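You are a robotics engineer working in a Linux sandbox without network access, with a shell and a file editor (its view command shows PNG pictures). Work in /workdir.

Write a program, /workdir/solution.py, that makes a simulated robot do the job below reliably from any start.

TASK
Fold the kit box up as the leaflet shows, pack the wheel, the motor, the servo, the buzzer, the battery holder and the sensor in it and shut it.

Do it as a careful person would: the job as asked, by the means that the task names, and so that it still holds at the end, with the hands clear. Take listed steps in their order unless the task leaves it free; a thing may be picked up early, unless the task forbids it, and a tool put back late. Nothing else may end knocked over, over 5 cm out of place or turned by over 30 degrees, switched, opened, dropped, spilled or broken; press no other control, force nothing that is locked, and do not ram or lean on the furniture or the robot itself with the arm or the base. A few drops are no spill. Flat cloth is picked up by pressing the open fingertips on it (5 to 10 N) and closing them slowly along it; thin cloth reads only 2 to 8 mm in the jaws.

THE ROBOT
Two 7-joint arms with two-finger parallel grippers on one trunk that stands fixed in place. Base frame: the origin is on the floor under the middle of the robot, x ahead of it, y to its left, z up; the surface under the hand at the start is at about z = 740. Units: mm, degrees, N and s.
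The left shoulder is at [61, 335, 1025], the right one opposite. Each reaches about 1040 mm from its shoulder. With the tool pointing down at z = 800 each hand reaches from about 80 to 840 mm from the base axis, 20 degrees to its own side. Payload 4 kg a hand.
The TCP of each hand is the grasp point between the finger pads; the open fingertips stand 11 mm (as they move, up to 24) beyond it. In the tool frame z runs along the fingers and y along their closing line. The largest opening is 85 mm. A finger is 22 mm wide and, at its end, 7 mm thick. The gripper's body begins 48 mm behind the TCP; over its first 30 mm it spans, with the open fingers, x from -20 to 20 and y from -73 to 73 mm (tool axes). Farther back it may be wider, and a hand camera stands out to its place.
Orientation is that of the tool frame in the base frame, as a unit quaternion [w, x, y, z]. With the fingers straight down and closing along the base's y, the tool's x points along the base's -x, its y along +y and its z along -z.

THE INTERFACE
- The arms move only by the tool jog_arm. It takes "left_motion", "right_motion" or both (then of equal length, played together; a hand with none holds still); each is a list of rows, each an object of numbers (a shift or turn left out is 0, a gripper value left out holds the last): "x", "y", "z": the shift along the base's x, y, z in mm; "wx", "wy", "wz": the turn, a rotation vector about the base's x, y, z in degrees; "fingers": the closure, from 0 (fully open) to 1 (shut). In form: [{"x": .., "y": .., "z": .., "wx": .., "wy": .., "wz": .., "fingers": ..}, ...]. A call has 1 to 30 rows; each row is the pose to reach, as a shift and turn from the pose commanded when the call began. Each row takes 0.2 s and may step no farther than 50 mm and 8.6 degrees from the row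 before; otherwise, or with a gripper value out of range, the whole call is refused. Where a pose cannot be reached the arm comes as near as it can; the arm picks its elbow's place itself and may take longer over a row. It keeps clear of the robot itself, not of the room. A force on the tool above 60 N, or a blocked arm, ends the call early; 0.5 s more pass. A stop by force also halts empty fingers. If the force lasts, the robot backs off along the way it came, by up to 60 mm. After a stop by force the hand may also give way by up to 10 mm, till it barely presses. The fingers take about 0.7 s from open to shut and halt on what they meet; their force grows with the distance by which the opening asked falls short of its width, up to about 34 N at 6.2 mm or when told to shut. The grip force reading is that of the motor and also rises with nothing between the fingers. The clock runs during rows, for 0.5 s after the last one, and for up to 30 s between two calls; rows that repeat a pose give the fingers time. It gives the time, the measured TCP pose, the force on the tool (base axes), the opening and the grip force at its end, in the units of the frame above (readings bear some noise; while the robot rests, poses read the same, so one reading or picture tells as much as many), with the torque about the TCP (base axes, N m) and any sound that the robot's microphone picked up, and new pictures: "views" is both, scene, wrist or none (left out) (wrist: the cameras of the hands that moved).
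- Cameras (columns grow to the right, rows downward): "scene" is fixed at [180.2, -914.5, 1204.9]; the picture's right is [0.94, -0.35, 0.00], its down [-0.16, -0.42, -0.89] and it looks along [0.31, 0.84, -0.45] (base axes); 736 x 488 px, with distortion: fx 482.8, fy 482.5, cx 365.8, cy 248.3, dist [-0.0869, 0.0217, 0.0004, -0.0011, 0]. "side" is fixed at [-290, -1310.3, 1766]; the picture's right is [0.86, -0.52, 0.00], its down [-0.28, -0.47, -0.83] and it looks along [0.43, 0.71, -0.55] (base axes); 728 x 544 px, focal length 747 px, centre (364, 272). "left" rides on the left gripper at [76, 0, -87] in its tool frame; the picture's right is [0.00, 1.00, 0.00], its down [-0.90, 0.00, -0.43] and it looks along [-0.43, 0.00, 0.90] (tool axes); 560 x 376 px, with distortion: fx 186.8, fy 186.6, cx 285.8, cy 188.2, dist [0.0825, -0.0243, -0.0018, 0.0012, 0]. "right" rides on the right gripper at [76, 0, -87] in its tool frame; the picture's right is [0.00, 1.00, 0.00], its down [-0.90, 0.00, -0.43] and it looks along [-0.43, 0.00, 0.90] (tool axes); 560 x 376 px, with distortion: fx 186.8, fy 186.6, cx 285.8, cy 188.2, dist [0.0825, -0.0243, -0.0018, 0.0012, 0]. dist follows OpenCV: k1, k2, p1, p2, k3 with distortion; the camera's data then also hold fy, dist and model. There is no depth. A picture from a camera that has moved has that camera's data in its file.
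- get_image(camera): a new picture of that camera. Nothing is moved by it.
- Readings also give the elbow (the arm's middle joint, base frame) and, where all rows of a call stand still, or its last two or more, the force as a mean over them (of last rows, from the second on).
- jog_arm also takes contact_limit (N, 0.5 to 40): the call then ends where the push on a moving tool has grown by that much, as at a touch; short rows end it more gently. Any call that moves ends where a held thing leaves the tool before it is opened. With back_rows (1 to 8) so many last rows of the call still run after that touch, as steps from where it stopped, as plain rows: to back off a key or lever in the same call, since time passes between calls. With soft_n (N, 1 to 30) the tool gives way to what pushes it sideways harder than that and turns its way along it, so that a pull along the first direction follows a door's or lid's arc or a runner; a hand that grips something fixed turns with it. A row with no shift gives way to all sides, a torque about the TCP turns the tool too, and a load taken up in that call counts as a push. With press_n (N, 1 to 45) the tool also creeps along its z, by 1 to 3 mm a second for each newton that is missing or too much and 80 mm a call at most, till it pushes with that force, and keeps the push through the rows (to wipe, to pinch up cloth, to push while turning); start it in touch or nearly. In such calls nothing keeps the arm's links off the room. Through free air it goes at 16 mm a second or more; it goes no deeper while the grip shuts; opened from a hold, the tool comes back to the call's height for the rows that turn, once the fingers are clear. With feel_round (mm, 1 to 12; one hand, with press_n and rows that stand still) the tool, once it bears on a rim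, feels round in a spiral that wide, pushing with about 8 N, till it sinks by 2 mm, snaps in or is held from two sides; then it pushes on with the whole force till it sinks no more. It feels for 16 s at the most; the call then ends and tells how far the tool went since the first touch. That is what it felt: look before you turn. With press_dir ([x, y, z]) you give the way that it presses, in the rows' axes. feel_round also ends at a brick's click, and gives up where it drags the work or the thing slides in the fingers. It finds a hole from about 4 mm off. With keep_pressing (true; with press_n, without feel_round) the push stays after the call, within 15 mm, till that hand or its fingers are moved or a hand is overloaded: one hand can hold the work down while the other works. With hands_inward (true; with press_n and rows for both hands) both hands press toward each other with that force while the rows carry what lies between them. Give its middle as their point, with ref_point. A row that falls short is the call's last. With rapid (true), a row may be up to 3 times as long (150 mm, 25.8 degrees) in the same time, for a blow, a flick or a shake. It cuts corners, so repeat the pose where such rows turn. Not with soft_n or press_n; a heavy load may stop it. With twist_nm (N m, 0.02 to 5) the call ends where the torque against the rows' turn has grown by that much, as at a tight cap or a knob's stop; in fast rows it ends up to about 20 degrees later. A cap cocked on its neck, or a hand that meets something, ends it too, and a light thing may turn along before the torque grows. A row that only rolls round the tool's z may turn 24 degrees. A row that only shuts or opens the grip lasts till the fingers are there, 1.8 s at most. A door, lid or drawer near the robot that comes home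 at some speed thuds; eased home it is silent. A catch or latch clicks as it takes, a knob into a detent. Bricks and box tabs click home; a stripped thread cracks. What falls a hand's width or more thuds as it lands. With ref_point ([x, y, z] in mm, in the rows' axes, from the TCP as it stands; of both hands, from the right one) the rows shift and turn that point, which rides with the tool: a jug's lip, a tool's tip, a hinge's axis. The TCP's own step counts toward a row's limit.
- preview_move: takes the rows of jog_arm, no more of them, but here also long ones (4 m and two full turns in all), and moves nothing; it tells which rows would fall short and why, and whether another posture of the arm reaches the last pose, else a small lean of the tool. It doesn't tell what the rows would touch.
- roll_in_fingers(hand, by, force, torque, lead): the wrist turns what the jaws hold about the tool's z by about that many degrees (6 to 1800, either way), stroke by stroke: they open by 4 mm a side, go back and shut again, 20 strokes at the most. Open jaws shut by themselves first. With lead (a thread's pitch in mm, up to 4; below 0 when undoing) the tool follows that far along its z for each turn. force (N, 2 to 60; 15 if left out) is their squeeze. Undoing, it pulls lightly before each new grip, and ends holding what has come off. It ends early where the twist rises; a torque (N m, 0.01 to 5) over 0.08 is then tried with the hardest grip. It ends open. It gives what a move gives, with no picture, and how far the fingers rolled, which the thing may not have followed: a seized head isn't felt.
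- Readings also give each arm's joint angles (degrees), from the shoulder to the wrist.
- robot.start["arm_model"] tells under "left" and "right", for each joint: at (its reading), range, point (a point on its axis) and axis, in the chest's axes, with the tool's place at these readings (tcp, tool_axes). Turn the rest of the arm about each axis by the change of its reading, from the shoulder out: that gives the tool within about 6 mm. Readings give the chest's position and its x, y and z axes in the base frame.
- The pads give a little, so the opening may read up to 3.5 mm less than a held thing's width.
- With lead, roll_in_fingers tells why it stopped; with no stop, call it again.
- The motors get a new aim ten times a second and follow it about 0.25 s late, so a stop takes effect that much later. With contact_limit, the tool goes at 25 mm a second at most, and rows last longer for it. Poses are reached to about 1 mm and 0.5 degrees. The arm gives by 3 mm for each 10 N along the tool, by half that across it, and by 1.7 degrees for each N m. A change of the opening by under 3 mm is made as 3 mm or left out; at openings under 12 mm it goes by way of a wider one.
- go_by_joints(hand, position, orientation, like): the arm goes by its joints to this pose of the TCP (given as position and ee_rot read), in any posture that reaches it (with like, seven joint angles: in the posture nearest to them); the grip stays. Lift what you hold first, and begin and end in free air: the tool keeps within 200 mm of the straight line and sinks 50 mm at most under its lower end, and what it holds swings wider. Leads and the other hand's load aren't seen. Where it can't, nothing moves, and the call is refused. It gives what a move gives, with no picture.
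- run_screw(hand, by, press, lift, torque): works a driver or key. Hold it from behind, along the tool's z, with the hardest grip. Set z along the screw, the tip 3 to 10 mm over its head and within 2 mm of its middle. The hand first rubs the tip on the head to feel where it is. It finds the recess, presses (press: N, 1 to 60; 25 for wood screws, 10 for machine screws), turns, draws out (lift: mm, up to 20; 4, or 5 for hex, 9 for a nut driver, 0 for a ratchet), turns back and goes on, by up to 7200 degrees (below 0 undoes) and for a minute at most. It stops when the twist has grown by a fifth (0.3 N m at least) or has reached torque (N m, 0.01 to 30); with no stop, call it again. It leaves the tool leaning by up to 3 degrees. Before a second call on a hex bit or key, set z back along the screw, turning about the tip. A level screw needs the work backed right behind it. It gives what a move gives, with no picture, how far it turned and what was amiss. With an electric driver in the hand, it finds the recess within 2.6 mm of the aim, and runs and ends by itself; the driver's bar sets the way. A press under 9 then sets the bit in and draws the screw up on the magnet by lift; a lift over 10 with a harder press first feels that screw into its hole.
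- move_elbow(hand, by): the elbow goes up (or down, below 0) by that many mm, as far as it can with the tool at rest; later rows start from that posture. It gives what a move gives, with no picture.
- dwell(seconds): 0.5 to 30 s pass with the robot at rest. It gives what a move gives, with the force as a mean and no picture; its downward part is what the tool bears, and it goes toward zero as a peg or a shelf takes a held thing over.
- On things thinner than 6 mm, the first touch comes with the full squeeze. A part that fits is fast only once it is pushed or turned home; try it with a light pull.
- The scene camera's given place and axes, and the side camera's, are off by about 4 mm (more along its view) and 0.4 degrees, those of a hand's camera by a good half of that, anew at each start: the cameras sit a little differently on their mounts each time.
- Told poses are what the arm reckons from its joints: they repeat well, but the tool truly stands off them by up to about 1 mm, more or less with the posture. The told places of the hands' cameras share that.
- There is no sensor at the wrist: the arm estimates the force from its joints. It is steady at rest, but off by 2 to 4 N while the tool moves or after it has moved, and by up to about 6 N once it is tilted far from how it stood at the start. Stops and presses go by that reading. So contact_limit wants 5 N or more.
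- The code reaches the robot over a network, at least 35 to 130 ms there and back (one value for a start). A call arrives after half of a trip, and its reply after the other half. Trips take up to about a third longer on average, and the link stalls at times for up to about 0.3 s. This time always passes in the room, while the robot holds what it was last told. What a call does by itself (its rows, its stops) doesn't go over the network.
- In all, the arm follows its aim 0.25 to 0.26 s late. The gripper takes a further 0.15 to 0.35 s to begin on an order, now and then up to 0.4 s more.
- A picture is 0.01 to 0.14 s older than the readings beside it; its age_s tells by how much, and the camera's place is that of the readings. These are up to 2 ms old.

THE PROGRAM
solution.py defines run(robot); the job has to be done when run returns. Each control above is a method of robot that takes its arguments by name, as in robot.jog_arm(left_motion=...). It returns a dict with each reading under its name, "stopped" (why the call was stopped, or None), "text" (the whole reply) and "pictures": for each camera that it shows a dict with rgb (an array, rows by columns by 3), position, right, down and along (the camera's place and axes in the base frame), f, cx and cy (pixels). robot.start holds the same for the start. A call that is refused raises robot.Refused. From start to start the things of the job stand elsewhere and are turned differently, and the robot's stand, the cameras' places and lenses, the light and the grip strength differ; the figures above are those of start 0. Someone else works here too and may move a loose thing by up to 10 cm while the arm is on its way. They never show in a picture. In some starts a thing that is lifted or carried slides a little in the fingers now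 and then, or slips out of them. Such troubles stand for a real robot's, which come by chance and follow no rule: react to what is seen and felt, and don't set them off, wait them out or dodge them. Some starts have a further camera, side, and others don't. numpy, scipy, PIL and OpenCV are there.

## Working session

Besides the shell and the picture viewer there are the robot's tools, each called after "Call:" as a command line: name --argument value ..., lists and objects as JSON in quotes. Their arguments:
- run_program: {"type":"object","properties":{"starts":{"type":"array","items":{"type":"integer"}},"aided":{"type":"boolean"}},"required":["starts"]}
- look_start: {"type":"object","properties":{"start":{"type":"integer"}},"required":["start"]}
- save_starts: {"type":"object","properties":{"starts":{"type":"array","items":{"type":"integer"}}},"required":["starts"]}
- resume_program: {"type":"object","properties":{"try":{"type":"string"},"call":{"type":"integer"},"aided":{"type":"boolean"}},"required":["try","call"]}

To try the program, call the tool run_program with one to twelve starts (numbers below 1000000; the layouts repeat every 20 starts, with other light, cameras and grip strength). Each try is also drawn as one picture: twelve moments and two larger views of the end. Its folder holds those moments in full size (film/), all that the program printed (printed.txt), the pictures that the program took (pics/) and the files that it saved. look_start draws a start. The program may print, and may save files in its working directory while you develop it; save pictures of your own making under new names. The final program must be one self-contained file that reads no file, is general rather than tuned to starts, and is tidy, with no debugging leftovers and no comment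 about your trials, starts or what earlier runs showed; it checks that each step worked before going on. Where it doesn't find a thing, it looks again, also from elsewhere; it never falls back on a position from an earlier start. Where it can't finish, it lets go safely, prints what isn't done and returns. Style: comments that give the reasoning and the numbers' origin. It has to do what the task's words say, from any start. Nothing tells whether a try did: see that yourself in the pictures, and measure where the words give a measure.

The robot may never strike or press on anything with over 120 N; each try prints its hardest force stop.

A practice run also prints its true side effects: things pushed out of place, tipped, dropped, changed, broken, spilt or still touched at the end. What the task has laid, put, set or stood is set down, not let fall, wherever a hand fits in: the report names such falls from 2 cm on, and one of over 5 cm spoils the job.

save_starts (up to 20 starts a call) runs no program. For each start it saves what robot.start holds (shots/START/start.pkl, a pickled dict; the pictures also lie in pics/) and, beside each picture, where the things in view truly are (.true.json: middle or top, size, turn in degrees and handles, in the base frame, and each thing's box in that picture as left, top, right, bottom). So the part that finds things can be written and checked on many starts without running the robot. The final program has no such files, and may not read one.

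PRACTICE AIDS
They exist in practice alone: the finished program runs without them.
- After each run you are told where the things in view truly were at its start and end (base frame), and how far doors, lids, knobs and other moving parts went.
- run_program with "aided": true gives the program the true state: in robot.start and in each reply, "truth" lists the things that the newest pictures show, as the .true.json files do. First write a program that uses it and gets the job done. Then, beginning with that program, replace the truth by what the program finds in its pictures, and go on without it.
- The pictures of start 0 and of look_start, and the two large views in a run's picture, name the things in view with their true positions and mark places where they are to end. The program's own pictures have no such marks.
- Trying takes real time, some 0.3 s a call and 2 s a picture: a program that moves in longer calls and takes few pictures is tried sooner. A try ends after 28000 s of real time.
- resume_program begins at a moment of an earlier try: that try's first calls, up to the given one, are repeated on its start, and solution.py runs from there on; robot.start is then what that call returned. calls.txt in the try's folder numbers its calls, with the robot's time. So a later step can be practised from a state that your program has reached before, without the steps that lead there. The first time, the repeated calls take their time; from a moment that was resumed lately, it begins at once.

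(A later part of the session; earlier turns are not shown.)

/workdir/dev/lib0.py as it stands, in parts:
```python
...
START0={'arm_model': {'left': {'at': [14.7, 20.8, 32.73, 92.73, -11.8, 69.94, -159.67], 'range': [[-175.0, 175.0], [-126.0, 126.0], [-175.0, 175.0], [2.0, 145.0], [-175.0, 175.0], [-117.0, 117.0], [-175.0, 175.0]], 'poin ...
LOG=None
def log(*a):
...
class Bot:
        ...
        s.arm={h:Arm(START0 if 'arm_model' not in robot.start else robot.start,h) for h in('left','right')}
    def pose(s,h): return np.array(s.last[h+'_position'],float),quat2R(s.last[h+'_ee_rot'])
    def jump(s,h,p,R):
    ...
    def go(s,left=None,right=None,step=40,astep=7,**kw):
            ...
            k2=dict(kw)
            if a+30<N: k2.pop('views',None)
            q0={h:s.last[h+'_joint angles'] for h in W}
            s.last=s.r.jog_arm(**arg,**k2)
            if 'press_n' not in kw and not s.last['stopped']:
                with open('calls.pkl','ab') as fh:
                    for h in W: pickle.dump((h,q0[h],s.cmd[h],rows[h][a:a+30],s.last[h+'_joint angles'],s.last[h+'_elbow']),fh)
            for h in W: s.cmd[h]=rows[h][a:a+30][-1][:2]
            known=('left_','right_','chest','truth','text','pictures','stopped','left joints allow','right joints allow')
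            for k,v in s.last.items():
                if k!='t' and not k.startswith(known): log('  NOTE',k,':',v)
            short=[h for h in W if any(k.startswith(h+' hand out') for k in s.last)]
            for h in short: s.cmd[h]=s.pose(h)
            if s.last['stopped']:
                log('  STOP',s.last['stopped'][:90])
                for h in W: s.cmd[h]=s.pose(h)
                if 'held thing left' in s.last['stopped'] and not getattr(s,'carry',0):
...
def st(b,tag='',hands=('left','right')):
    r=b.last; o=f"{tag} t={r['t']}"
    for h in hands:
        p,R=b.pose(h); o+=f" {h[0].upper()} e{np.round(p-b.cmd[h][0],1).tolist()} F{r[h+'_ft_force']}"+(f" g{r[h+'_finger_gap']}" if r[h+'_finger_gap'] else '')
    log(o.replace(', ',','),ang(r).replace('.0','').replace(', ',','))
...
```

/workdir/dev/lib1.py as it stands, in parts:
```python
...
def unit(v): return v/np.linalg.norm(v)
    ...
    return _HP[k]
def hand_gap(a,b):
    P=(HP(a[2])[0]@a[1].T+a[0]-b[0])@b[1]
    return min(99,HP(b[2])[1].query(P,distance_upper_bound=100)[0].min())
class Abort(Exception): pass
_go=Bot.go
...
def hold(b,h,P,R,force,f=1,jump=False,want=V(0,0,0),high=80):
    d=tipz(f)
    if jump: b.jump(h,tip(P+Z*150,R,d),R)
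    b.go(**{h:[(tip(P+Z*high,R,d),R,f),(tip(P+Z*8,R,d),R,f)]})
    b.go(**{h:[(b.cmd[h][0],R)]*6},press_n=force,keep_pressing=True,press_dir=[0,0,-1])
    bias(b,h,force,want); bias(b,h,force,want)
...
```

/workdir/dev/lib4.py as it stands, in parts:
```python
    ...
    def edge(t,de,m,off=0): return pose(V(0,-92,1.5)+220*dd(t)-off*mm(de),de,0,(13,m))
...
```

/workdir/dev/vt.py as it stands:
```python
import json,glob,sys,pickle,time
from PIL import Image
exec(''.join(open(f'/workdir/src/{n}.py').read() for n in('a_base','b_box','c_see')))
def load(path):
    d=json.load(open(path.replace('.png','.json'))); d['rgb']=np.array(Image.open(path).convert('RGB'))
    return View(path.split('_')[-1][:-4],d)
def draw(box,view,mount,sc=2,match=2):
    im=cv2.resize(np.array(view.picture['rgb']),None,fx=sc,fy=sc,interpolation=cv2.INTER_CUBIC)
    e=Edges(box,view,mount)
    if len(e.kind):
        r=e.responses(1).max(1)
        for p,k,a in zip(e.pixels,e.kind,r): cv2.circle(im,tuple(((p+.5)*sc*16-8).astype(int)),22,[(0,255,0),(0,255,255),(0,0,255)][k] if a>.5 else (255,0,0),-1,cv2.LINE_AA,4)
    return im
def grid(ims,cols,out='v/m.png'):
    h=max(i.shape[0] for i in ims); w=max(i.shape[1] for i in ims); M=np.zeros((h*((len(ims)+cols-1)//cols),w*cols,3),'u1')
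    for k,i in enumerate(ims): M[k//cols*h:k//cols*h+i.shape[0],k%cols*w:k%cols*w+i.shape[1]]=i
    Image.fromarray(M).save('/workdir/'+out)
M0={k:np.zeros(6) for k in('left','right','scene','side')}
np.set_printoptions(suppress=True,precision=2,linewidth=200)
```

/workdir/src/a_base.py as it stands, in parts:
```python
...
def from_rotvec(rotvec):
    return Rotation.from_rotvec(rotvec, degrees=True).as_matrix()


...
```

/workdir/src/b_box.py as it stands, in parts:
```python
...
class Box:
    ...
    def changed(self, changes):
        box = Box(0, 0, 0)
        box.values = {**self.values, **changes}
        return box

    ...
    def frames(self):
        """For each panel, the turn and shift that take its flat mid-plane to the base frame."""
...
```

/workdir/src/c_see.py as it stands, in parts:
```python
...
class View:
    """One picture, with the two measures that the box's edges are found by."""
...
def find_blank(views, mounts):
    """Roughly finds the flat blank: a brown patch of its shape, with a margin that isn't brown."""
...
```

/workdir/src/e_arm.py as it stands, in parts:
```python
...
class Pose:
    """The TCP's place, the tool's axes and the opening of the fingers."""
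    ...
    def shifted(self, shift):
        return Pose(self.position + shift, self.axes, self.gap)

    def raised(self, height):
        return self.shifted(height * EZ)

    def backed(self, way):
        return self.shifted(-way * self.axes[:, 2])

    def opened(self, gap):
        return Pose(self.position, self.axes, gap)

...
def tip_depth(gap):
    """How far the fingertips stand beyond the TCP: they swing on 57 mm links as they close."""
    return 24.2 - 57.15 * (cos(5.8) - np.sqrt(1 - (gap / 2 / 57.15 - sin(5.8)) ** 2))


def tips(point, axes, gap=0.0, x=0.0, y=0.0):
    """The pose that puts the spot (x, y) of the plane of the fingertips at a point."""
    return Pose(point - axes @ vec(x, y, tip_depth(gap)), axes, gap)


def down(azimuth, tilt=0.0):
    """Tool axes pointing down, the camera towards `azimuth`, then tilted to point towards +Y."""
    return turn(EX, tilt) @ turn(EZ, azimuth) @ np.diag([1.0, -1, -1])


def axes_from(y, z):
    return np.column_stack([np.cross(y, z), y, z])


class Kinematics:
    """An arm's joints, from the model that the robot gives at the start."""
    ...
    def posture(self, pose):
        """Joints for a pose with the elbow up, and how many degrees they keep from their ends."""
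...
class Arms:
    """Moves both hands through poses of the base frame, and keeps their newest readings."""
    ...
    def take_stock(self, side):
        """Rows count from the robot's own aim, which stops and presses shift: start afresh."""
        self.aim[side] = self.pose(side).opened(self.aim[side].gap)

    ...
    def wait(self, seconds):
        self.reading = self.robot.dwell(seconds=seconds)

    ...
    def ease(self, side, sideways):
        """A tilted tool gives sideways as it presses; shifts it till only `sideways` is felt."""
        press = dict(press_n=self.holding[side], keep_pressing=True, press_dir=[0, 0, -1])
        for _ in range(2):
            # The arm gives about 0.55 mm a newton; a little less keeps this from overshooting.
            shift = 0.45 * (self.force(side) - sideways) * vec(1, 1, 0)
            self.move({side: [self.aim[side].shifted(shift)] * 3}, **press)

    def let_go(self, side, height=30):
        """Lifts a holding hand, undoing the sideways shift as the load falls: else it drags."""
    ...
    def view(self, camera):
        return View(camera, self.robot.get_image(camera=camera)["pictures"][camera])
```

```bash
cd /workdir; cat > src/f_fold.py <<'E'
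# ---------------------------------------------------------------------------- poses on the box

def outward(angle):
    """The way a back panel runs that stands `angle` degrees up from flat."""
    return vec(0, -cos(angle), sin(angle))


def inward(angle):
    """The normal of that panel's inner face."""
    return vec(0, sin(angle), cos(angle))


def on_lid(back, lid, way, off=0.0):
    """The point `way` up the lid's middle and `off` to its inside, at these hinge angles."""
    return (vec(0, -91.5, HALF) + WALL * outward(back) + way * outward(back + lid)
            + off * inward(back + lid))


def forward(angle):
    """The way a front panel runs that stands `angle` degrees up from flat."""
    return vec(0, cos(angle), sin(angle))


def on_front(front, top, inner, way, off=0.0):
    """The point `way` down the inner wall and `off` to its outside; angles are from flat."""
    return (vec(0, 91.5, HALF) + WALL * forward(front) + 6.5 * forward(top)
            + way * forward(inner) + off * forward(inner - 90))


def jaws(first, second):
    """Both fingertips' inner edges at two points of the YZ plane, the camera to the far side."""
    y = unit(second - first)
    return tips((first + second) / 2, axes_from(y, np.cross(EX, y)), np.linalg.norm(second - first))


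class Rake:
    """Poses of the two fingertips, side by side along a panel's free edge."""

    def __init__(self, foot, out, along, camera_out=False, gap=OPEN):
        self.foot, self.out, self.along, self.gap = foot, out, along, gap
        self.camera = 1 if camera_out else -1

    def at(self, way, z, lean=0.0, other=None):
        """The leading corners `way` out from the foot at height z; the second may be elsewhere."""
        half = (self.gap / 2 + 3.5) * self.along  # to the middle of a 7 mm finger
        first, second = (self.foot + w * self.out + h * EZ + side
                         for (w, h), side in (((way, z), half), (other or (way, z), -half)))
        y = unit(first - second)
        y = y * np.sign(y @ np.cross(-EZ, self.camera * self.out))
        z = -(cos(lean) * EZ + sin(lean) * self.out)
        return tips((first + second) / 2, axes_from(y, unit(z - y * (y @ z))), self.gap,
                    x=-self.camera * PAD)


# ---------------------------------------------------------------------------- folding

# A crease springs back: bent to a peak and held for 4 s, it rests at about 0.65 (peak - 12).
SET_TIME = 4.0


def rest_angle(peak):
    return 0.65 * (peak - 12)


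class Folder:
    """The steps of the leaflet."""

    def __init__(self, robot):
        self.arms = Arms(robot)
        self.mounts = dict.fromkeys((*HANDS, "scene"), np.zeros(6))
        self.box = None

    def move(self, side, *poses, **options):
        return self.arms.move({side: [pose.on(self.box) for pose in poses]}, **options)

    def travel(self, side, pose):
        self.arms.travel(side, pose.on(self.box))

    def lift(self, side, height):
        self.arms.move({side: [self.arms.aim[side].raised(height)]})

    def view_from(self, side, pose, travel=False):
        if travel:
            self.travel(side, pose)
        self.move(side, pose, pose)  # the repeated pose lets the arm come to rest
        return self.arms.view(side)

    def look(self, views, *hinges):
        """Finds the box anew near where it was, with the angles of these hinges."""
        free = {"x": 5, "y": 5, "yaw": 2, **dict.fromkeys(hinges, 10)}
        self.box, _, found = fit_box(self.box, views, self.mounts, free)
        return found

    def expect(self, changes):
        self.box = self.box.changed(changes)

    # ---- finding the blank and making room for the work

    def find(self):
        first = View("right", self.arms.robot.start["pictures"]["right"])
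        self.box = find_blank([first], self.mounts)
        self.lift("left", 0)
        views = [first] + [self.view_from("right", tips(vec(0, y, 160), down(azimuth), OPEN), go)
                           for azimuth, y, go in ((-50, -60, True), (20, -130, False),
                                                  (120, -30, False))]
        self.box, self.mounts, found = fit_box(
            self.box, views, self.mounts, {"x": 10, "y": 10, "yaw": 3}, calibrate=["right"])
        return found

    def make_room(self):
        """Slides the blank square to the robot and clear of the parts' board."""
        self.first_x = self.box["x"]
        goal = self.box.changed({"x": min(self.first_x - 8, 450), "y": -170, "yaw": 0})
        touch = tips(vec(0, -75, 2 * HALF + 4), down(120), OPEN)
        self.move("right", touch.raised(30), touch)
        press = dict(press_n=10, press_dir=[0, 0, -1])
        self.move("right", *[touch] * 5, keep_pressing=True, **press)
        self.arms.move({"right": [touch.on(goal)] * 3}, step=10, twist=2, **press)
        self.box = goal
        self.lift("right", 25)
        self.arms.take_stock("right")
        self.look([self.view_from("right", tips(vec(0, -100, 160), down(120), OPEN))])

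    def aim_left_camera(self):
        self.travel("right", tips(vec(-130, -110, 150), down(180), OPEN))
        views = [self.view_from("left", tips(vec(x, 110, 160), down(azimuth), OPEN), go)
                 for azimuth, x, go in ((-150, 40, True), (0, -10, False))]
        fixed = {"x": 0.5, "y": 0.5, "yaw": 0.1}
        _, self.mounts, found = fit_box(self.box, views, self.mounts, fixed, calibrate=["left"])
        return found

    def hold_floor(self, side):
        """Pins the floor with shut fingers, leaning away from where the other hand works."""
        if side == "left":
            pose, force = tips(vec(0, 50, 2 * HALF), down(0, -30)), 35
        else:
            pose, force = tips(vec(0, -45, 2 * HALF), down(180, 30)), 30
        self.move(side, pose.raised(100), pose.raised(8))
        self.arms.hold(side, force)

    def hold_front(self, tilt, force):
        """Pins the locked front wall with the open left fingers, leaning away from the lid."""
        pose = tips(vec(0, 87, 56), down(90, -tilt), OPEN, x=PAD)
        self.move("left", pose.raised(60), pose.raised(8))
        self.arms.hold("left", force)

    def get_under(self, side, rake, edge, squeeze, rise):
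        """Gets both fingertips under an edge that lies flat on the table.

        One finger presses against the edge and lifts it by friction, the other slips in beneath,
        and the first then follows.
        """
        low, near, far = -0.5, edge - squeeze, edge - squeeze + 5
        self.move(side, rake.at(edge + 5, 90, other=(edge + 10, 90)),
                  rake.at(edge + 5, 8, other=(edge + 10, 8)))
        self.move(side, rake.at(edge + 4, low, other=(edge + 9, low)),
                  rake.at(near, low, other=(far, low)), step=5)
        self.move(side, rake.at(near, rise, other=(far, low)),
                  *(rake.at(*first, other=(near, low))
                    for first in ((near, rise), (far, rise), (far, low), (near, low))), step=2.7)

    # ---- steps 2 and 3: sides and ears

    def raise_side(self, s):
        width = 52.5
        self.arms.ease("left", -4 * s * self.box.axes[:, 0])
        rake = Rake(vec(s * 96.5, -20, 0), s * EX, EY, camera_out=s < 0)
        self.get_under("right", rake, width, 7, 9)
        poses = []
        for angle, below, beyond in ((15, 7, 7), (25, 8, 6), (35, 8, 5), (50, 11, 3), (70, 12, 2),
                                     (90, 14, 2)):
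            poses.append(rake.at(width * cos(angle) + HALF * sin(angle) - beyond,
                                 HALF + width * sin(angle) - HALF * cos(angle) - below))
        self.move("right", *poses, step=6)
        self.move("right", rake.at(width + 3, 22))
        self.expect({("side", s): rest_angle(90)})

    def crease_side(self, s):
        rake = Rake(vec(s * 96.5, -35, 0), s * EX, EY, camera_out=s < 0, gap=0)
        peak = 155 if s < 0 else 163

        def arc(angle):
            return rake.at(42.5 * cos(angle) + HALF * sin(angle),
                           HALF + 42.5 * sin(angle) - HALF * cos(angle))
        self.move("right", rake.at(55.5, 22), rake.at(37.5, 24),
                  *map(arc, np.linspace(90, peak, 7)), step=12)
        self.arms.wait(SET_TIME + 1)
        self.move("right", *map(arc, np.linspace(peak - 15, 80, 5)), rake.at(42.5, 35),
                  rake.at(52.5, 100), step=25)
        self.expect({("side", s): 85})

    def ear_pose(self, s, e, angle, gap):
        """The fingers over an ear's end from above, the ear being turned in by `angle`."""
        way = vec(-s * sin(angle), e * cos(angle), 0)
        azimuth = 90 * e + s * e * angle + (180 if s > 0 else 0)
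        return tips(vec(s * 97, e * 88, 22) + 46 * way, down(azimuth), gap)

    def turn_ear_in(self, side, s, e, peak=148):
        start = self.ear_pose(s, e, 0, 40)
        self.travel(side, start.raised(80))
        self.move(side, start)
        self.move(side, start.opened(0))
        self.move(side, *(self.ear_pose(s, e, a, 0) for a in np.linspace(0, peak, 9)))
        self.arms.wait(SET_TIME)
        self.move(side, *(self.ear_pose(s, e, a, 0) for a in np.linspace(peak, 88, 4)))
        free = self.ear_pose(s, e, 88, 25)
        self.move(side, free)
        self.move(side, free.raised(90))
        self.expect({("ear", s, e): 87})

    # ---- steps 4 to 6: the front wall and its roll

    def raise_front(self):
        rake = Rake(vec(0, 0, 0), EY, EX)
        self.travel("left", rake.at(210, 110))
        self.get_under("left", rake, 203, 5, 12)
        poses = []
        for front, bend in ((6, 8.5), (12, 17), (20, 24), (30, 33), (42, 43)):
            _, y, z = on_front(front, front + bend / 2, front + bend, 51, HALF)
            poses.append(rake.at(y - 3, z - 11, lean=front / 2))
        self.move("left", *poses, rake.at(110, 62, 25), rake.at(97, 42, 25), rake.at(92, 40, 25),
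                  step=8)
        self.arms.wait(SET_TIME)
        self.move("left", rake.at(150, 40, 25), rake.at(190, 70, 25), rake.at(190, 130, 25), step=20)
        self.expect({"front": 48})

    def crease_roll(self):
        """Grips the inner wall up to the wall top and bends both over, away from the ears."""
        def grip(front, bend, gap, way=0):
            inner = front + bend
            return Pose(on_front(front, inner, inner, 20.7 + way), down(0, inner - 90), gap)
        self.travel("left", grip(50, 0, 42, 90))
        self.move("left", grip(50, 0, 42))
        self.move("left", grip(50, 0, 0))
        self.move("left", *(grip(front, bend, 0) for front, bend in (
            (48, 15), (45, 30), (40, 50), (30, 75), (20, 95), (15, 108))), step=10, twist=4)
        self.arms.wait(SET_TIME)
        self.move("left", grip(25, 60, 0), step=10, twist=4)
        self.move("left", grip(25, 60, 34))
        self.move("left", grip(25, 60, 34, 80))
        self.expect({"front": 25, "top": 55, "inner": 5})

    def roll_front(self):
        """Pushes the wall upright, rolls the inner wall over the ears and pinches it home."""
        def push(front, bend, way, tilt, top, into):
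            # The finger's back thickens from 7 to 13 mm; its most forward corner does the pushing.
            inner, y = front + bend, forward(180 - tilt)
            corners = (0 * y, 7 * y, 13 * y - 6 * np.cross(EX, y))
            lead = max(-corner @ forward(inner - 90) for corner in corners)
            return on_front(front, front + top, inner, way, HALF + lead - into)

        def leaning(point):
            return jaws(point - 50 * forward(135), point)

        def pinch(gap, z):
            return jaws(vec(0, 93, z), vec(0, 93 - gap, z))
        self.move("left", leaning(vec(0, 190, 130)), leaning(vec(0, 185, 60)))
        self.move("left", *(leaning(push(front, bend, 35, 45, bend - 6, 1)) for front, bend in (
            (30, 64), (45, 68), (60, 74), (72, 82), (80, 90))), step=8)
        self.move("left", *(jaws(vec(0, 93.5, z), push(90, bend, 36, 0, 90, 2)) for bend, z in (
            (100, 36), (112, 30), (125, 30), (140, 30))), twist=4)
        self.move("left", pinch(30, 25), pinch(30, 25), step=4)
        for gap, z in ((40, 10), (40, 5), (24, 5), (18, 5)):
            self.move("left", *[pinch(gap, z)] * 3)
        self.move("left", *[pinch(10, 5).opened(0)] * 6)
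        pinched = self.arms.gap("left")
        self.move("left", pinch(10, 5).opened(34))
        self.move("left", pinch(10, 75).opened(34))
        self.expect({"front": 90, "top": 90, "inner": 90})
        return pinched

    def press_tabs_home(self):
        def on_top(z):
            return tips(vec(0, 86, z), down(0))
        self.arms.heard = ""
        self.move("left", on_top(75))
        self.move("left", *[on_top(z) for z in (56, 53, 50, 47, 44) for _ in range(5)])
        self.move("left", on_top(110))
        return self.arms.heard.count("click")

    # ---- steps 7 and 8: back wall, wings and flap

    def raise_back(self):
        """Stands the back wall up and creases the lid's hinge by bending it over the box."""
        rake = Rake(vec(0, 0, 0), -EY, EX)

        def at_end(angle, lean, below, beyond):
            end = vec(0, -91.5, HALF) + 269 * outward(angle)
            _, y, z = end - below * inward(-lean) - beyond * outward(-lean)
            return rake.at(-y, z, lean)

        def on_back(lid, way, lean):
            _, y, z = on_lid(90, lid, way, -HALF)
            return rake.at(-y, z, lean)
        self.travel("right", rake.at(368, 110))
        self.get_under("right", rake, 361, 5, 12)
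        self.move("right", *(at_end(*row) for row in (
            (3, 5, 10, 4), (6, 15, 11, 3), (10, 25, 13, 2), (20, 25, 15, 1), (35, 25, 18, 0),
            (50, 20, 20, 0), (65, 15, 22, 0), (80, 10, 22, 0))), step=12)
        over = [on_back(*row) for row in ((0, 190, 10), (15, 185, 20), (30, 165, 28),
                                          (45, 140, 28), (58, 125, 25))]
        self.move("right", *over, step=15)
        self.arms.wait(SET_TIME)
        self.move("right", *over[-2::-1], *(at_end(angle, 10, 22, 0) for angle in (80, 70, 60)),
                  at_end(60, 10, -40, -30), step=35)
        self.expect({"back": 44, "lid": 28})

    def shift_tray(self):
        """With the lid up there is room to draw the box out to where both wings are in reach."""
        shift = min(self.first_x + 55, 450) - self.box["x"]
        if shift > 5:
            goal = self.arms.aim["left"].shifted(shift * EX)
            self.arms.move({"left": [goal] * 2}, step=8, press_n=self.arms.holding["left"],
                           keep_pressing=True, press_dir=[0, 0, -1])
            self.arms.ease("left", (0, 0, 0))
            self.expect({"x": self.box["x"] + shift})

    def wing_frame(self, s):
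        """A wing's hinge at the lid's foot, with the ways outward, inward and up the lid."""
        back, lid = self.box["back"], self.box["lid"]
        return on_lid(back, lid, 0) + s * 92 * EX, s * EX, inward(back + lid), outward(back + lid)

    def turn_wing(self, s, peak=125):
        """Grips a wing from above and turns it in, as far as the hand clears the lid."""
        foot, out, inside, up = self.wing_frame(s)
        tilt = 0 if s > 0 else 8

        def grip(angle, gap, way=0):
            radial = cos(angle) * out + sin(angle) * inside
            z = -(cos(tilt) * up + sin(tilt) * radial)
            x = s * (cos(tilt) * radial - sin(tilt) * up)
            return Pose(foot + 29 * radial + (131 + way) * up - tip_depth(0) * z,
                        axes_from(np.cross(z, x), z), gap)
        self.travel("right", grip(0, OPEN, 90))
        self.move("right", grip(0, OPEN))
        self.move("right", grip(0, 0))
        self.move("right", *(grip(angle, 0) for angle in np.linspace(0, peak, 6)), step=15)
        self.arms.wait(SET_TIME)
        rest = rest_angle(peak)
        self.move("right", grip(100, 0), grip(rest, 0))
        self.move("right", grip(rest, 25))
        self.move("right", grip(rest, 25, 100))
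        self.expect({("wing", s): 70})

    def pinch_wing(self, s, peak=160):
        """Squeezes a wing against the lid, so that it rests square and will enter the box."""
        foot, out, inside, up = self.wing_frame(s)

        def astride(p, q, clear, way=131):
            # The farther in the fingers are, the more they lean, to keep the palm off the flap.
            lean = np.interp(p, [-35, 26], [28, 10])
            z, x = -(cos(lean) * up + sin(lean) * out), cos(lean) * out - sin(lean) * up
            gap = q + HALF + clear
            return tips(foot + p * out + (q - gap / 2) * inside + way * up,
                        axes_from(np.cross(z, s * x), z), gap, x=-s * PAD)

        def squeezed(angle):
            return astride(36 * cos(angle) + HALF * sin(angle), 36 * sin(angle) - HALF * cos(angle), 0)
        self.travel("right", astride(28, 28, 12, 225))
        self.move("right", astride(28, 28, 12))
        for pose in (astride(5, 28, 10), astride(-8, 28, 2), squeezed(128), squeezed(145),
                     squeezed(peak)):
            self.move("right", pose, step=10)
        self.arms.wait(SET_TIME)
        self.move("right", squeezed(128), astride(-5, 32, 5), astride(22, 32, 12),
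                  astride(22, 32, 12, 230), step=20)
        self.expect({("wing", s): 89})

    def turn_flap(self):
        """Grips the flap and bends it in, lowering the lid so that the hand stays upright."""
        def grip(back, lid, flap, gap, way=0):
            angle = back + lid + flap
            return Pose(on_lid(back, lid, LID) + (42 + way) * outward(angle),
                        down(180, 90 - angle), gap)
        now = self.box["back"], self.box["lid"], 0
        self.travel("right", grip(*now, OPEN, 60))
        self.move("right", grip(*now, OPEN, -5))
        self.move("right", grip(*now, 0))
        self.move("right", grip(35, 28, 30, 0), grip(22, 26, 70, 0), grip(10, 22, 106, 0),
                  step=20, twist=6)
        self.arms.wait(SET_TIME)
        self.move("right", grip(25, 26, 80, 0), grip(44, 28, 60, 0), step=20, twist=5)
        self.arms.wait(2)
        self.move("right", grip(30, 28, 60, 0))
        self.move("right", grip(30, 28, 60, 51))
        self.move("right", grip(30, 28, 60, 51, 70))
        self.expect({"back": 15, "lid": 25, "flap": 62})

    # ---- step 9: the lid

    def behind_lid(self, z):
        return tips(vec(0, -360, z), axes_from(-inward(60), -outward(60)), y=-13)

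    def shut_lid(self):
        def finger(point, slope, gap=0.0, corner=(0, 0)):
            """The leading finger's corner (out from its pad, back from its tip) at a point."""
            axes = axes_from(-inward(slope), -outward(slope))
            return tips(point, axes, gap, y=-gap / 2 - corner[0]).backed(-corner[1])

        def under_edge(angle, slope, deep):
            return finger(vec(0, -91.5, HALF) + 220 * outward(angle), slope, 0, (13, deep))

        def push(back, lid, way, slope, gap=0.0):
            meet = back + lid - slope
            corner = max(((0, 0), (7, 0), (13, 6)), key=lambda c: c[0] * cos(meet) - c[1] * sin(meet))
            return finger(on_lid(back, lid, way, -HALF), slope, gap, corner)

        def astride(lid, way=60):
            return jaws(on_lid(90, lid, way, -HALF), vec(0, -94.5, 44))

        def tuck(y, z):
            return tips(vec(0, y, z), down(90, -48), OPEN, x=-PAD)
        self.move("right", self.behind_lid(30), under_edge(10, 60, 15))
        self.move("right", *(under_edge(angle, slope, 18) for angle, slope in (
            (25, 60), (40, 60), (55, 60), (70, 58), (85, 55))),
            push(60, 38, 120, 52), push(62, 36, 45, 50), step=20)
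        for row in ((75, 32, 45, 52), (90, 30, 45, 58), (90, 42, 50, 62), (90, 50, 55, 66, 40),
                    (90, 62, 60, 68, 80)):
            self.move("right", push(*row), step=10)
        self.move("right", astride(66), step=10)
        self.arms.let_go("left", 0)
        self.move("left", tuck(125, 80), tuck(120, 92))
        self.move("right", astride(72.5))
        self.move("left", tuck(100, 88), tuck(79.5, 76), step=6)
        self.arms.move({"left": [tuck(80, 74).on(self.box)], "right": [astride(81).on(self.box)]},
                       step=3)
        self.move("left", tuck(115, 95))
        self.move("right", astride(88, 66), step=3)
        self.move("right", astride(88, 66).shifted(vec(0, -4, 6)),
                  astride(88, 66).shifted(vec(0, -30, 80)))
        self.expect({"back": 90, "lid": 88, "flap": 90})

    def press_lid(self):
        def on_top(z):
            return tips(vec(0, 72, z), down(90, -25), OPEN, x=PAD)
        self.move("left", on_top(100), on_top(66))
        self.move("left", *[on_top(z) for z in (60, 56, 54) for _ in range(3)])
        self.move("left", on_top(130))


E
cat > src/g_run.py <<'E'
def steps(j):
    a = j.arms
    top = lambda side, x, y, z, az, go=False: j.view_from(side, tips(vec(x, y, z), down(az), OPEN), go)
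    sides = [("side", -1), ("side", 1)]
    yield "find"; j.find()
    yield "room"; j.make_room()
    yield "aim"; j.aim_left_camera()
    yield "hold"; j.hold_floor("left"); j.look([top("right", -20, -100, 150, 180)])
    yield "near"; j.raise_side(-1); j.crease_side(-1); j.look([top("right", 0, -100, 150, 180)], sides[0])
    yield "far"; j.move("right", tips(vec(160, -60, 120), down(180), OPEN)); j.raise_side(1); j.crease_side(1); j.look([top("right", 40, -100, 150, 180)], *sides)
    yield "backears"; j.turn_ear_in("right", 1, -1); j.turn_ear_in("right", -1, -1)
    j.look([top("right", 0, -140, 150, 180, True)], *sides, ("ear", 1, -1), ("ear", -1, -1))
    yield "swap"; a.let_go("left", 100); j.move("left", tips(vec(0, 200, 130), down(0), OPEN))
    j.look([top("right", 0, -100, 150, 180)], *sides)
    j.hold_floor("right"); j.look([top("left", 0, 100, 150, 0)], *sides)
    yield "frontears"; j.turn_ear_in("left", 1, 1); j.turn_ear_in("left", -1, 1)
    j.look([top("left", 0, 110, 150, -90, True)], *sides, ("ear", 1, 1), ("ear", -1, 1))
    yield "frontup"; j.raise_front(); j.look([top("left", 0, 150, 170, 0, True)], "front", "inner")
    yield "crease"; j.crease_roll(); j.look([top("left", 0, 150, 170, 0)], "front", "top", "inner")
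    yield "roll"; log("pinched", j.roll_front()); log("clicks", j.press_tabs_home())
    yield "swap2"; a.let_go("right", 110); j.move("right", tips(vec(0, -220, 150), down(180, 0), OPEN))
    j.look([top("left", 0, 80, 170, 90, True)], *sides)
    j.hold_front(35, 30); j.look([top("right", 0, -220, 170, 180)])
    yield "back"; j.raise_back()
    yield "shift"; j.lift("right", 50); j.shift_tray(); j.look([top("right", 0, -230, 300, 180, True), a.view("left")], "back", "lid")
    for s in (1, -1):
        yield "wing%d" % s; j.turn_wing(s); j.look([a.view("right"), a.view("left")], "back", "lid", ("wing", s))
        yield "pinch%d" % s; j.pinch_wing(s); j.look([top("right", 0, -200, 300, 180, True), a.view("left")], "back", "lid", ("wing", s))
    yield "flap"; j.turn_flap(); j.look([top("right", 0, -240, 280, 180), a.view("left")], "back", "lid", "flap")
    j.travel("right", j.behind_lid(240))
    yield "free"; a.let_go("left", 60); j.look([top("left", 0, 60, 170, 90)], *sides, "back", "lid")
    yield "pack"
    yield "shut"; j.hold_front(48, 25); j.shut_lid()
    yield "press"; j.press_lid(); j.look([top("left", 0, 60, 170, 90)], "back", "lid")
    yield "end"
E
cat > dev/dry.py <<'E'
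exec(open('/workdir/dev/vt.py').read())
exec(''.join(open(f'/workdir/src/{n}.py').read() for n in('e_arm','f_fold','g_run')))
from scipy.spatial import cKDTree
ns={}; exec(open('/workdir/dev/lib0.py').read().split('LOG=None')[0]+open('/workdir/dev/lib1.py').read().split('class Abort')[0],ns)
HP=ns['HP']; hand_gap=ns['hand_gap']
def log(*a): pass
class Fake:
    class Refused(Exception): pass
    def __init__(s,S):
        s.start=pickle.load(open(f'/workdir/shots/{S}/start.pkl','rb')); s.k={h:Kinematics(s.start,h) for h in HANDS}
        s.q={h:s.k[h].zero.copy() for h in HANDS}; s.p={h:s.k[h].forward(s.q[h])[:2] for h in HANDS}; s.f=dict(left=0,right=0); s.reset(); s.t=0
    def reset(s): s.room={h:(999,0) for h in HANDS}; s.gap=99; s.dev=0; s.leaf=999; s.boxc=999
    def rd(s):
        r={'stopped':None,'t':s.t}
        for h in HANDS:
            x,y,z,w=Rotation.from_matrix(s.p[h][1]).as_quat(); r.update({h+'_position':s.p[h][0],h+'_ee_rot':[w,x,y,z],h+'_finger_gap':85*(1-s.f[h]),h+'_ft_force':[0,0,0]})
        return r
    def chk(s,h,free=False):
        s.gap=min(s.gap,hand_gap(*[(*s.p[k],s.f[k]) for k in HANDS]))
        P=HP(s.f[h])[0]@s.p[h][1].T+s.p[h][0]; m=P[:,2]<1010
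        if m.any(): s.leaf=min(s.leaf,((s.x0+185+(P[m,2]-740)*.7-P[m,0])*.82).min())
        if free and s.job.box:
            fr=s.job.box.frames(); E=np.vstack([EDGE_POINT[EDGE_PANEL==i]@r.T+t for i,(r,t) in enumerate(fr.values())])
            s.boxc=min(s.boxc,cKDTree(E).query(P[::3])[0].min())
    def post(s,h):
        q,room=s.k[h].posture(Pose(*s.p[h],0)); L=s.k[h].limits; m=np.minimum(q-L[:,0],L[:,1]-q)
        if abs(q[6]-s.q[h][6])>180: room=-360
        s.room[h]=min(s.room[h],(round(room),int(m.argmin())+1)); s.q[h]=q
    def jog_arm(s,**k):
        p0=dict(s.p); M={h:k[h+'_motion'] for h in HANDS if h+'_motion' in k}; n=len(next(iter(M.values())))
        for i in range(n):
            for h in M:
                r=M[h][i]; s.p[h]=(p0[h][0]+vec(r['x'],r['y'],r['z']),from_rotvec([r['wx'],r['wy'],r['wz']])@p0[h][1]); s.f[h]=r['fingers']
                if i%3==2 or i==n-1: s.post(h); s.chk(h)
        s.t+=.2*n+.6; return s.rd()
    def go_by_joints(s,hand,position,orientation,like):
        w,x,y,z=orientation; goal=(vec(*position),Rotation.from_quat([x,y,z,w]).as_matrix()); a=s.p[hand][0]; q0=s.q[hand]
        for t in np.linspace(0,1,12):
            s.p[hand]=s.k[hand].forward(q0+(vec(*like)-q0)*t)[:2]; s.chk(hand,True); s.dev=max(s.dev,np.linalg.norm(s.p[hand][0]-a-(goal[0]-a)*t))
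        s.p[hand]=goal; s.q[hand]=vec(*like); s.post(hand); s.t+=6; return s.rd()
    def dwell(s,seconds): s.t+=seconds; return s.rd()
def dry(S,x,y,yaw):
    global fit_box,find_blank
    r=Fake(S); r.x0=x; j=Folder(r); r.job=j
    fit_box=lambda box,views,mounts,*a,**k:(box,mounts,1); find_blank=lambda *a:Box(x,y,yaw); j.arms.view=lambda c:None
    last=None; out=[]
    for name in steps(j):
        if last: out.append((last,f"L{r.room['left'] if r.room['left'][0]<999 else ''} R{r.room['right'] if r.room['right'][0]<999 else ''} gap{r.gap:.0f} dev{r.dev:.0f} box{r.boxc:.0f} leaf{r.leaf:.0f}".replace('box999','').replace('leaf999','').replace(' ','|').replace(',|',',')))
        r.reset(); last=name
    print(r.t); return out
if __name__=='__main__':
    O=[dry(*a) for a in((18,376,-79,1),(6,454,-112,22),(4,527,-160,-21))]
    for row in zip(*O): print(f'{row[0][0]:10}',*[f'{x[1]:52}' for x in row])
E
time python3 dev/dry.py
```

```text
534.0000000000002
529.6000000000001
529.4000000000002
find       L(7,7)|R(28,4)|gap99|dev7|box159|leaf200             L(3,7)|R(47,4)|gap99|dev14|box159|leaf169            L(-5,7)|R(42,4)|gap99|dev13|box159|leaf209          
room       L|R(14,4)|gap99|dev0||leaf114                        L|R(29,4)|gap99|dev0||leaf101                        L|R(29,4)|gap99|dev0||leaf135                       
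aim        L(55,6)|R(3,4)|gap99|dev75|box149|leaf141            L(48,6)|R(6,7)|gap99|dev62|box149|leaf163            L(48,6)|R(6,7)|gap99|dev42|box149|leaf228           
hold       L(33,4)|R(7,7)|gap92|dev0||leaf130                   L(45,4)|R(4,7)|gap92|dev0||leaf130                   L(45,4)|R(4,7)|gap92|dev0||leaf186                  
near       L(32,4)|R(-10,4)|gap29|dev0||leaf131                 L(44,4)|R(3,4)|gap29|dev0||leaf131                   L(45,4)|R(4,4)|gap29|dev0||leaf188                  
far        L(33,4)|R(0,7)|gap27|dev0||leaf13                    L(45,4)|R(0,7)|gap27|dev0||leaf13                    L(45,4)|R(0,7)|gap27|dev0||leaf70                   
backears   L|R(-4,4)|gap8|dev4|box51|leaf68                     L|R(-2,7)|gap8|dev4|box51|leaf68                     L|R(-2,7)|gap8|dev4|box51|leaf125                   
swap       L(33,4)|R(-360,4)|gap87|dev0||leaf146                L(45,4)|R(-360,7)|gap87|dev0||leaf146                L(46,4)|R(-360,7)|gap87|dev0||leaf203               
frontears  L(25,7)|R|gap5|dev8|box51|leaf68                     L(33,7)|R|gap5|dev8|box51|leaf68                     L(34,7)|R|gap5|dev8|box51|leaf125                   
frontup    L(21,4)|R|gap97|dev24|box46|leaf115                  L(34,4)|R|gap97|dev18|box47|leaf115                  L(35,4)|R|gap97|dev18|box47|leaf172                 
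crease     L(17,4)|R|gap46|dev55|box37|leaf131                  L(28,6)|R|gap46|dev45|box38|leaf131                  L(27,6)|R|gap46|dev44|box38|leaf188                 
roll       L(14,4)|R|gap37|dev0||leaf134                        L(27,4)|R|gap37|dev0||leaf134                        L(28,4)|R|gap37|dev0||leaf190                       
swap2      L(28,4)|R(6,7)|gap62|dev1|box55|leaf152              L(38,7)|R(4,7)|gap62|dev1|box55|leaf152              L(38,7)|R(4,7)|gap62|dev1|box55|leaf209             
back       L|R(16,4)|gap64|dev12|box109|leaf115                 L|R(30,4)|gap64|dev9|box109|leaf115                  L|R(30,7)|gap64|dev9|box109|leaf172                 
shift      L(31,4)|R(6,7)|gap99|dev4|box56|leaf101              L|R(6,7)|gap99|dev1|box56|                           L|R(5,7)|gap99|dev1|box56|                          
wing1      L|R(28,7)|gap99|dev3|box40|leaf74                    L|R(29,7)|gap99|dev3|box40|leaf126                   L|R(29,7)|gap99|dev3|box40|leaf183                  
pinch1     L|R(1,7)|gap99|dev9|box29|leaf42                     L|R(1,7)|gap99|dev10|box29|leaf93                    L|R(1,7)|gap99|dev10|box29|leaf150                  
wing-1     L|R(11,4)|gap99|dev15|box35|leaf253                  L|R(13,4)|gap99|dev14|box35|leaf304                  L|R(13,4)|gap99|dev13|box35|leaf361                 
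pinch-1    L|R(-1,4)|gap99|dev17|box29|leaf248                  L|R(0,4)|gap99|dev15|box29|leaf300                   L|R(1,4)|gap99|dev15|box29|leaf356                  
flap       L|R(-360,7)|gap99|dev9|box62|leaf159                 L|R(-360,7)|gap99|dev9|box62|leaf210                 L|R(-360,7)|gap99|dev9|box62|leaf267                
free       L(35,7)|R|gap99|dev0||leaf116                        L(36,7)|R|gap99|dev0||leaf167                        L(37,7)|R|gap99|dev0||leaf224                       
pack       L|R|gap99|dev0||                                     L|R|gap99|dev0||                                     L|R|gap99|dev0||                                    
shut       L(28,4)|R(25,4)|gap99|dev0||leaf83                   L(31,4)|R(28,4)|gap99|dev0||leaf135                  L(31,4)|R(29,4)|gap99|dev0||leaf192                 
press      L(35,7)|R|gap50|dev0||leaf95                         L(36,7)|R|gap50|dev0||leaf147                        L(37,7)|R|gap50|dev0||leaf203                       
real	0m40.147s
user	0m39.861s
sys	0m0.181s
```

```bash
cd /workdir; python3 - <<'E'
p='src/f_fold.py'; s=open(p).read()
def R(a,b,n=1):
    global s
    assert s.count(a)>=1,a
    s=s.replace(a,b)
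R('''        self.lift("left", 0)\n''','')
R('''goal = self.box.changed({"x": min(self.first_x - 8, 450), "y": -170, "yaw": 0})''','''goal = self.box.changed({"x": min(self.first_x - 30, 450), "yaw": 0,
                                 "y": min(self.box["y"] - 40 - abs(self.box["yaw"]), -130)})''')
R('tips(vec(-130, -110, 150), down(180), OPEN)','tips(vec(30, -170, 150), down(0), OPEN)')
R('tips(vec(0, 50, 2 * HALF), down(0, -30)), 35','tips(vec(0, 55, 2 * HALF), down(0, -35)), 35')
R('tips(vec(0, -45, 2 * HALF), down(180, 30)), 30','tips(vec(0, -50, 2 * HALF), down(0, 35)), 35')
R('camera_out=s < 0','camera_out=s > 0')
R('down(180, 90 - angle)','down(0, 90 - angle)')
R('''    def shift_tray(self):
        """With the lid up there is room to draw the box out to where both wings are in reach."""
        shift = min(self.first_x + 55, 450) - self.box["x"]''','''    def draw_out(self, room):
        """Slides the box out with the holding hand: its near side is too close to the shoulder."""
        shift = min(self.first_x + room, 460) - self.box["x"]''')
R("axes_from(np.cross(z, s * x), z), gap, x=-s * PAD)","axes_from(np.cross(z, -x), z), gap, x=PAD)")
R("np.interp(p, [-35, 26], [28, 10])","np.interp(p, [-35, 26], [26, 10])")
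open(p,'w').write(s)
E
cat > src/g_run.py <<'E'
def steps(j):
    a = j.arms
    top = lambda side, x, y, z, az, go=False: j.view_from(side, tips(vec(x, y, z), down(az), OPEN), go)
    sides = [("side", -1), ("side", 1)]
    yield "find"; j.find()
    yield "room"; j.make_room()
    yield "aim"; j.aim_left_camera()
    yield "hold"; j.hold_floor("left"); j.look([top("right", 30, -100, 150, 0)])
    yield "far"; j.raise_side(1); j.crease_side(1); j.lift("right", 30); j.draw_out(35); j.look([top("right", -20, -100, 150, 0)], sides[1])
    yield "near"; j.move("right", tips(vec(-150, -60, 120), down(0), OPEN)); j.raise_side(-1); j.crease_side(-1); j.look([top("right", -50, -100, 150, 0)], *sides)
    yield "backears"; j.turn_ear_in("right", 1, -1); j.turn_ear_in("right", -1, -1)
    j.look([top("right", -50, -140, 150, 0)], *sides, ("ear", 1, -1), ("ear", -1, -1))
    yield "swap"; a.let_go("left", 100); j.move("left", tips(vec(0, 200, 130), down(0), OPEN))
    j.look([top("right", -50, -100, 150, 0)], *sides)
    j.hold_floor("right"); j.look([top("left", -50, 100, 150, 0)], *sides)
    yield "frontears"; j.turn_ear_in("left", 1, 1); j.turn_ear_in("left", -1, 1)
    j.look([top("left", 0, 160, 150, -90, True)], *sides, ("ear", 1, 1), ("ear", -1, 1))
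    yield "frontup"; j.raise_front(); j.look([top("left", 0, 150, 170, 0, True)], "front", "inner")
    yield "crease"; j.crease_roll(); j.look([top("left", 0, 150, 170, 0)], "front", "top", "inner")
    yield "roll"; log("pinched", j.roll_front()); log("clicks", j.press_tabs_home())
    yield "swap2"; a.let_go("right", 110); j.move("right", tips(vec(0, -220, 150), down(0, 0), OPEN))
    j.look([top("left", 0, 80, 170, 90, True)], *sides)
    j.hold_front(35, 30); j.look([top("right", 0, -220, 170, 90)])
    yield "back"; j.raise_back()
    yield "shift"; j.lift("right", 50); j.draw_out(65); j.look([top("right", 0, -230, 300, 90), a.view("left")], "back", "lid")
    for s in (1, -1):
        yield "wing%d" % s; j.turn_wing(s); j.look([a.view("right"), a.view("left")], "back", "lid", ("wing", s))
        yield "pinch%d" % s; j.pinch_wing(s); j.look([top("right", 0, -200, 300, 90, True), a.view("left")], "back", "lid", ("wing", s))
    yield "flap"; j.turn_flap(); j.look([top("right", 0, -240, 280, 0), a.view("left")], "back", "lid", "flap")
    j.travel("right", j.behind_lid(240))
    yield "free"; a.let_go("left", 60); j.look([top("left", 0, 60, 170, 90)], *sides, "back", "lid")
    yield "pack"
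    yield "shut"; j.hold_front(48, 25); j.shut_lid()
    yield "press"; j.press_lid(); j.look([top("left", 0, 60, 170, 90)], "back", "lid")
    yield "end"
E
sed -i 's/((18,376,-79,1),(6,454,-112,22),(4,527,-160,-21))/((18,376,-79,1),(6,376,-140,22),(4,527,-160,-21))/' dev/dry.py; python3 dev/dry.py
```

```text
526.6
527.8000000000001
522.6
find       L|R(28,4)|gap99|dev7|box159|leaf200                  L|R(32,4)|gap99|dev18|box159|leaf169                 L|R(42,4)|gap99|dev13|box159|leaf209                
room       L|R(13,4)|gap99|dev0||leaf114                        L|R(9,4)|gap99|dev0||leaf101                         L|R(28,4)|gap99|dev0||leaf135                       
aim        L(47,4)|R(23,4)|gap99|dev67|box150|leaf155           L(54,6)|R(23,4)|gap99|dev74|box150|leaf140           L(43,6)|R(42,4)|gap99|dev52|box150|leaf217          
hold       L(22,4)|R(25,4)|gap99|dev0||leaf144                  L(31,4)|R(23,4)|gap99|dev0||leaf144                  L(48,4)|R(41,4)|gap99|dev0||leaf182                 
far        L(22,4)|R(28,4)|gap35|dev0||leaf15                   L(31,4)|R(23,4)|gap35|dev0||leaf15                   L(48,4)|R(34,4)|gap35|dev0||leaf53                  
near       L(31,4)|R(1,4)|gap40|dev0||leaf89                    L(39,4)|R(-5,4)|gap40|dev0||leaf89                   L(50,4)|R(2,4)|gap40|dev0||leaf173                  
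backears   L|R(5,4)|gap18|dev8|box51|leaf33                     L|R(4,4)|gap18|dev7|box51|leaf33                     L|R(12,4)|gap18|dev6|box51|leaf116                  
swap       L(31,4)|R(20,4)|gap99|dev0||leaf91                   L(40,4)|R(20,4)|gap99|dev0||leaf91                   L(50,4)|R(28,4)|gap99|dev0||leaf174                 
frontears  L(33,4)|R|gap15|dev8|box51|leaf33                    L(28,7)|R|gap15|dev9|box51|leaf33                    L(31,7)|R|gap15|dev10|box51|leaf116                 
frontup    L(25,4)|R|gap99|dev19|box47|leaf80                   L(31,4)|R|gap99|dev22|box46|leaf80                   L(41,4)|R|gap99|dev19|box47|leaf163                 
crease     L(23,4)|R|gap59|dev45|box41|leaf96                   L(25,6)|R|gap59|dev52|box36|leaf96                   L(14,6)|R|gap59|dev47|box35|leaf180                 
roll       L(20,4)|R|gap51|dev0||leaf99                         L(22,4)|R|gap51|dev0||leaf99                         L(32,4)|R|gap51|dev0||leaf182                       
swap2      L(30,4)|R(20,4)|gap73|dev1|box55|leaf107             L(33,7)|R(23,4)|gap73|dev1|box55|leaf107             L(35,7)|R(33,4)|gap73|dev1|box55|leaf191            
back       L|R(21,4)|gap64|dev10|box109|leaf80                  L|R(24,4)|gap64|dev10|box109|leaf80                  L|R(30,7)|gap64|dev9|box109|leaf163                 
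shift      L(34,4)|R(36,6)|gap99|dev0||leaf92                   L(42,4)|R(33,6)|gap99|dev0||leaf92                   L|R(31,6)|gap99|dev0||                              
wing1      L|R(33,7)|gap99|dev4|box46|leaf66                    L|R(25,7)|gap99|dev3|box45|leaf66                    L|R(25,7)|gap99|dev3|box45|leaf174                  
pinch1     L|R(6,7)|gap99|dev9|box31|leaf71                     L|R(12,7)|gap99|dev10|box31|leaf71                   L|R(13,7)|gap99|dev12|box31|leaf179                 
wing-1     L|R(10,4)|gap99|dev13|box47|leaf244                  L|R(14,4)|gap99|dev14|box45|leaf244                  L|R(18,4)|gap99|dev13|box45|leaf353                 
pinch-1    L|R(-1,4)|gap99|dev14|box30|leaf240                  L|R(4,4)|gap99|dev16|box30|leaf240                   L|R(8,4)|gap99|dev14|box30|leaf348                  
flap       L|R(29,6)|gap99|dev8|box50|leaf114                   L|R(22,6)|gap99|dev10|box50|leaf114                  L|R(18,6)|gap99|dev10|box50|leaf222                 
free       L(36,4)|R|gap99|dev0||leaf107                        L(34,7)|R|gap99|dev0||leaf107                        L(34,7)|R|gap99|dev0||leaf216                       
pack       L|R|gap99|dev0||                                     L|R|gap99|dev0||                                     L|R|gap99|dev0||                                    
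shut       L(28,4)|R(26,4)|gap99|dev0||leaf75                   L(32,4)|R(27,4)|gap99|dev0||leaf75                   L(37,4)|R(31,4)|gap99|dev0||leaf183                 
press      L(39,7)|R|gap50|dev0||leaf87                         L(34,7)|R|gap50|dev0||leaf87                         L(34,7)|R|gap50|dev0||leaf195                       
```

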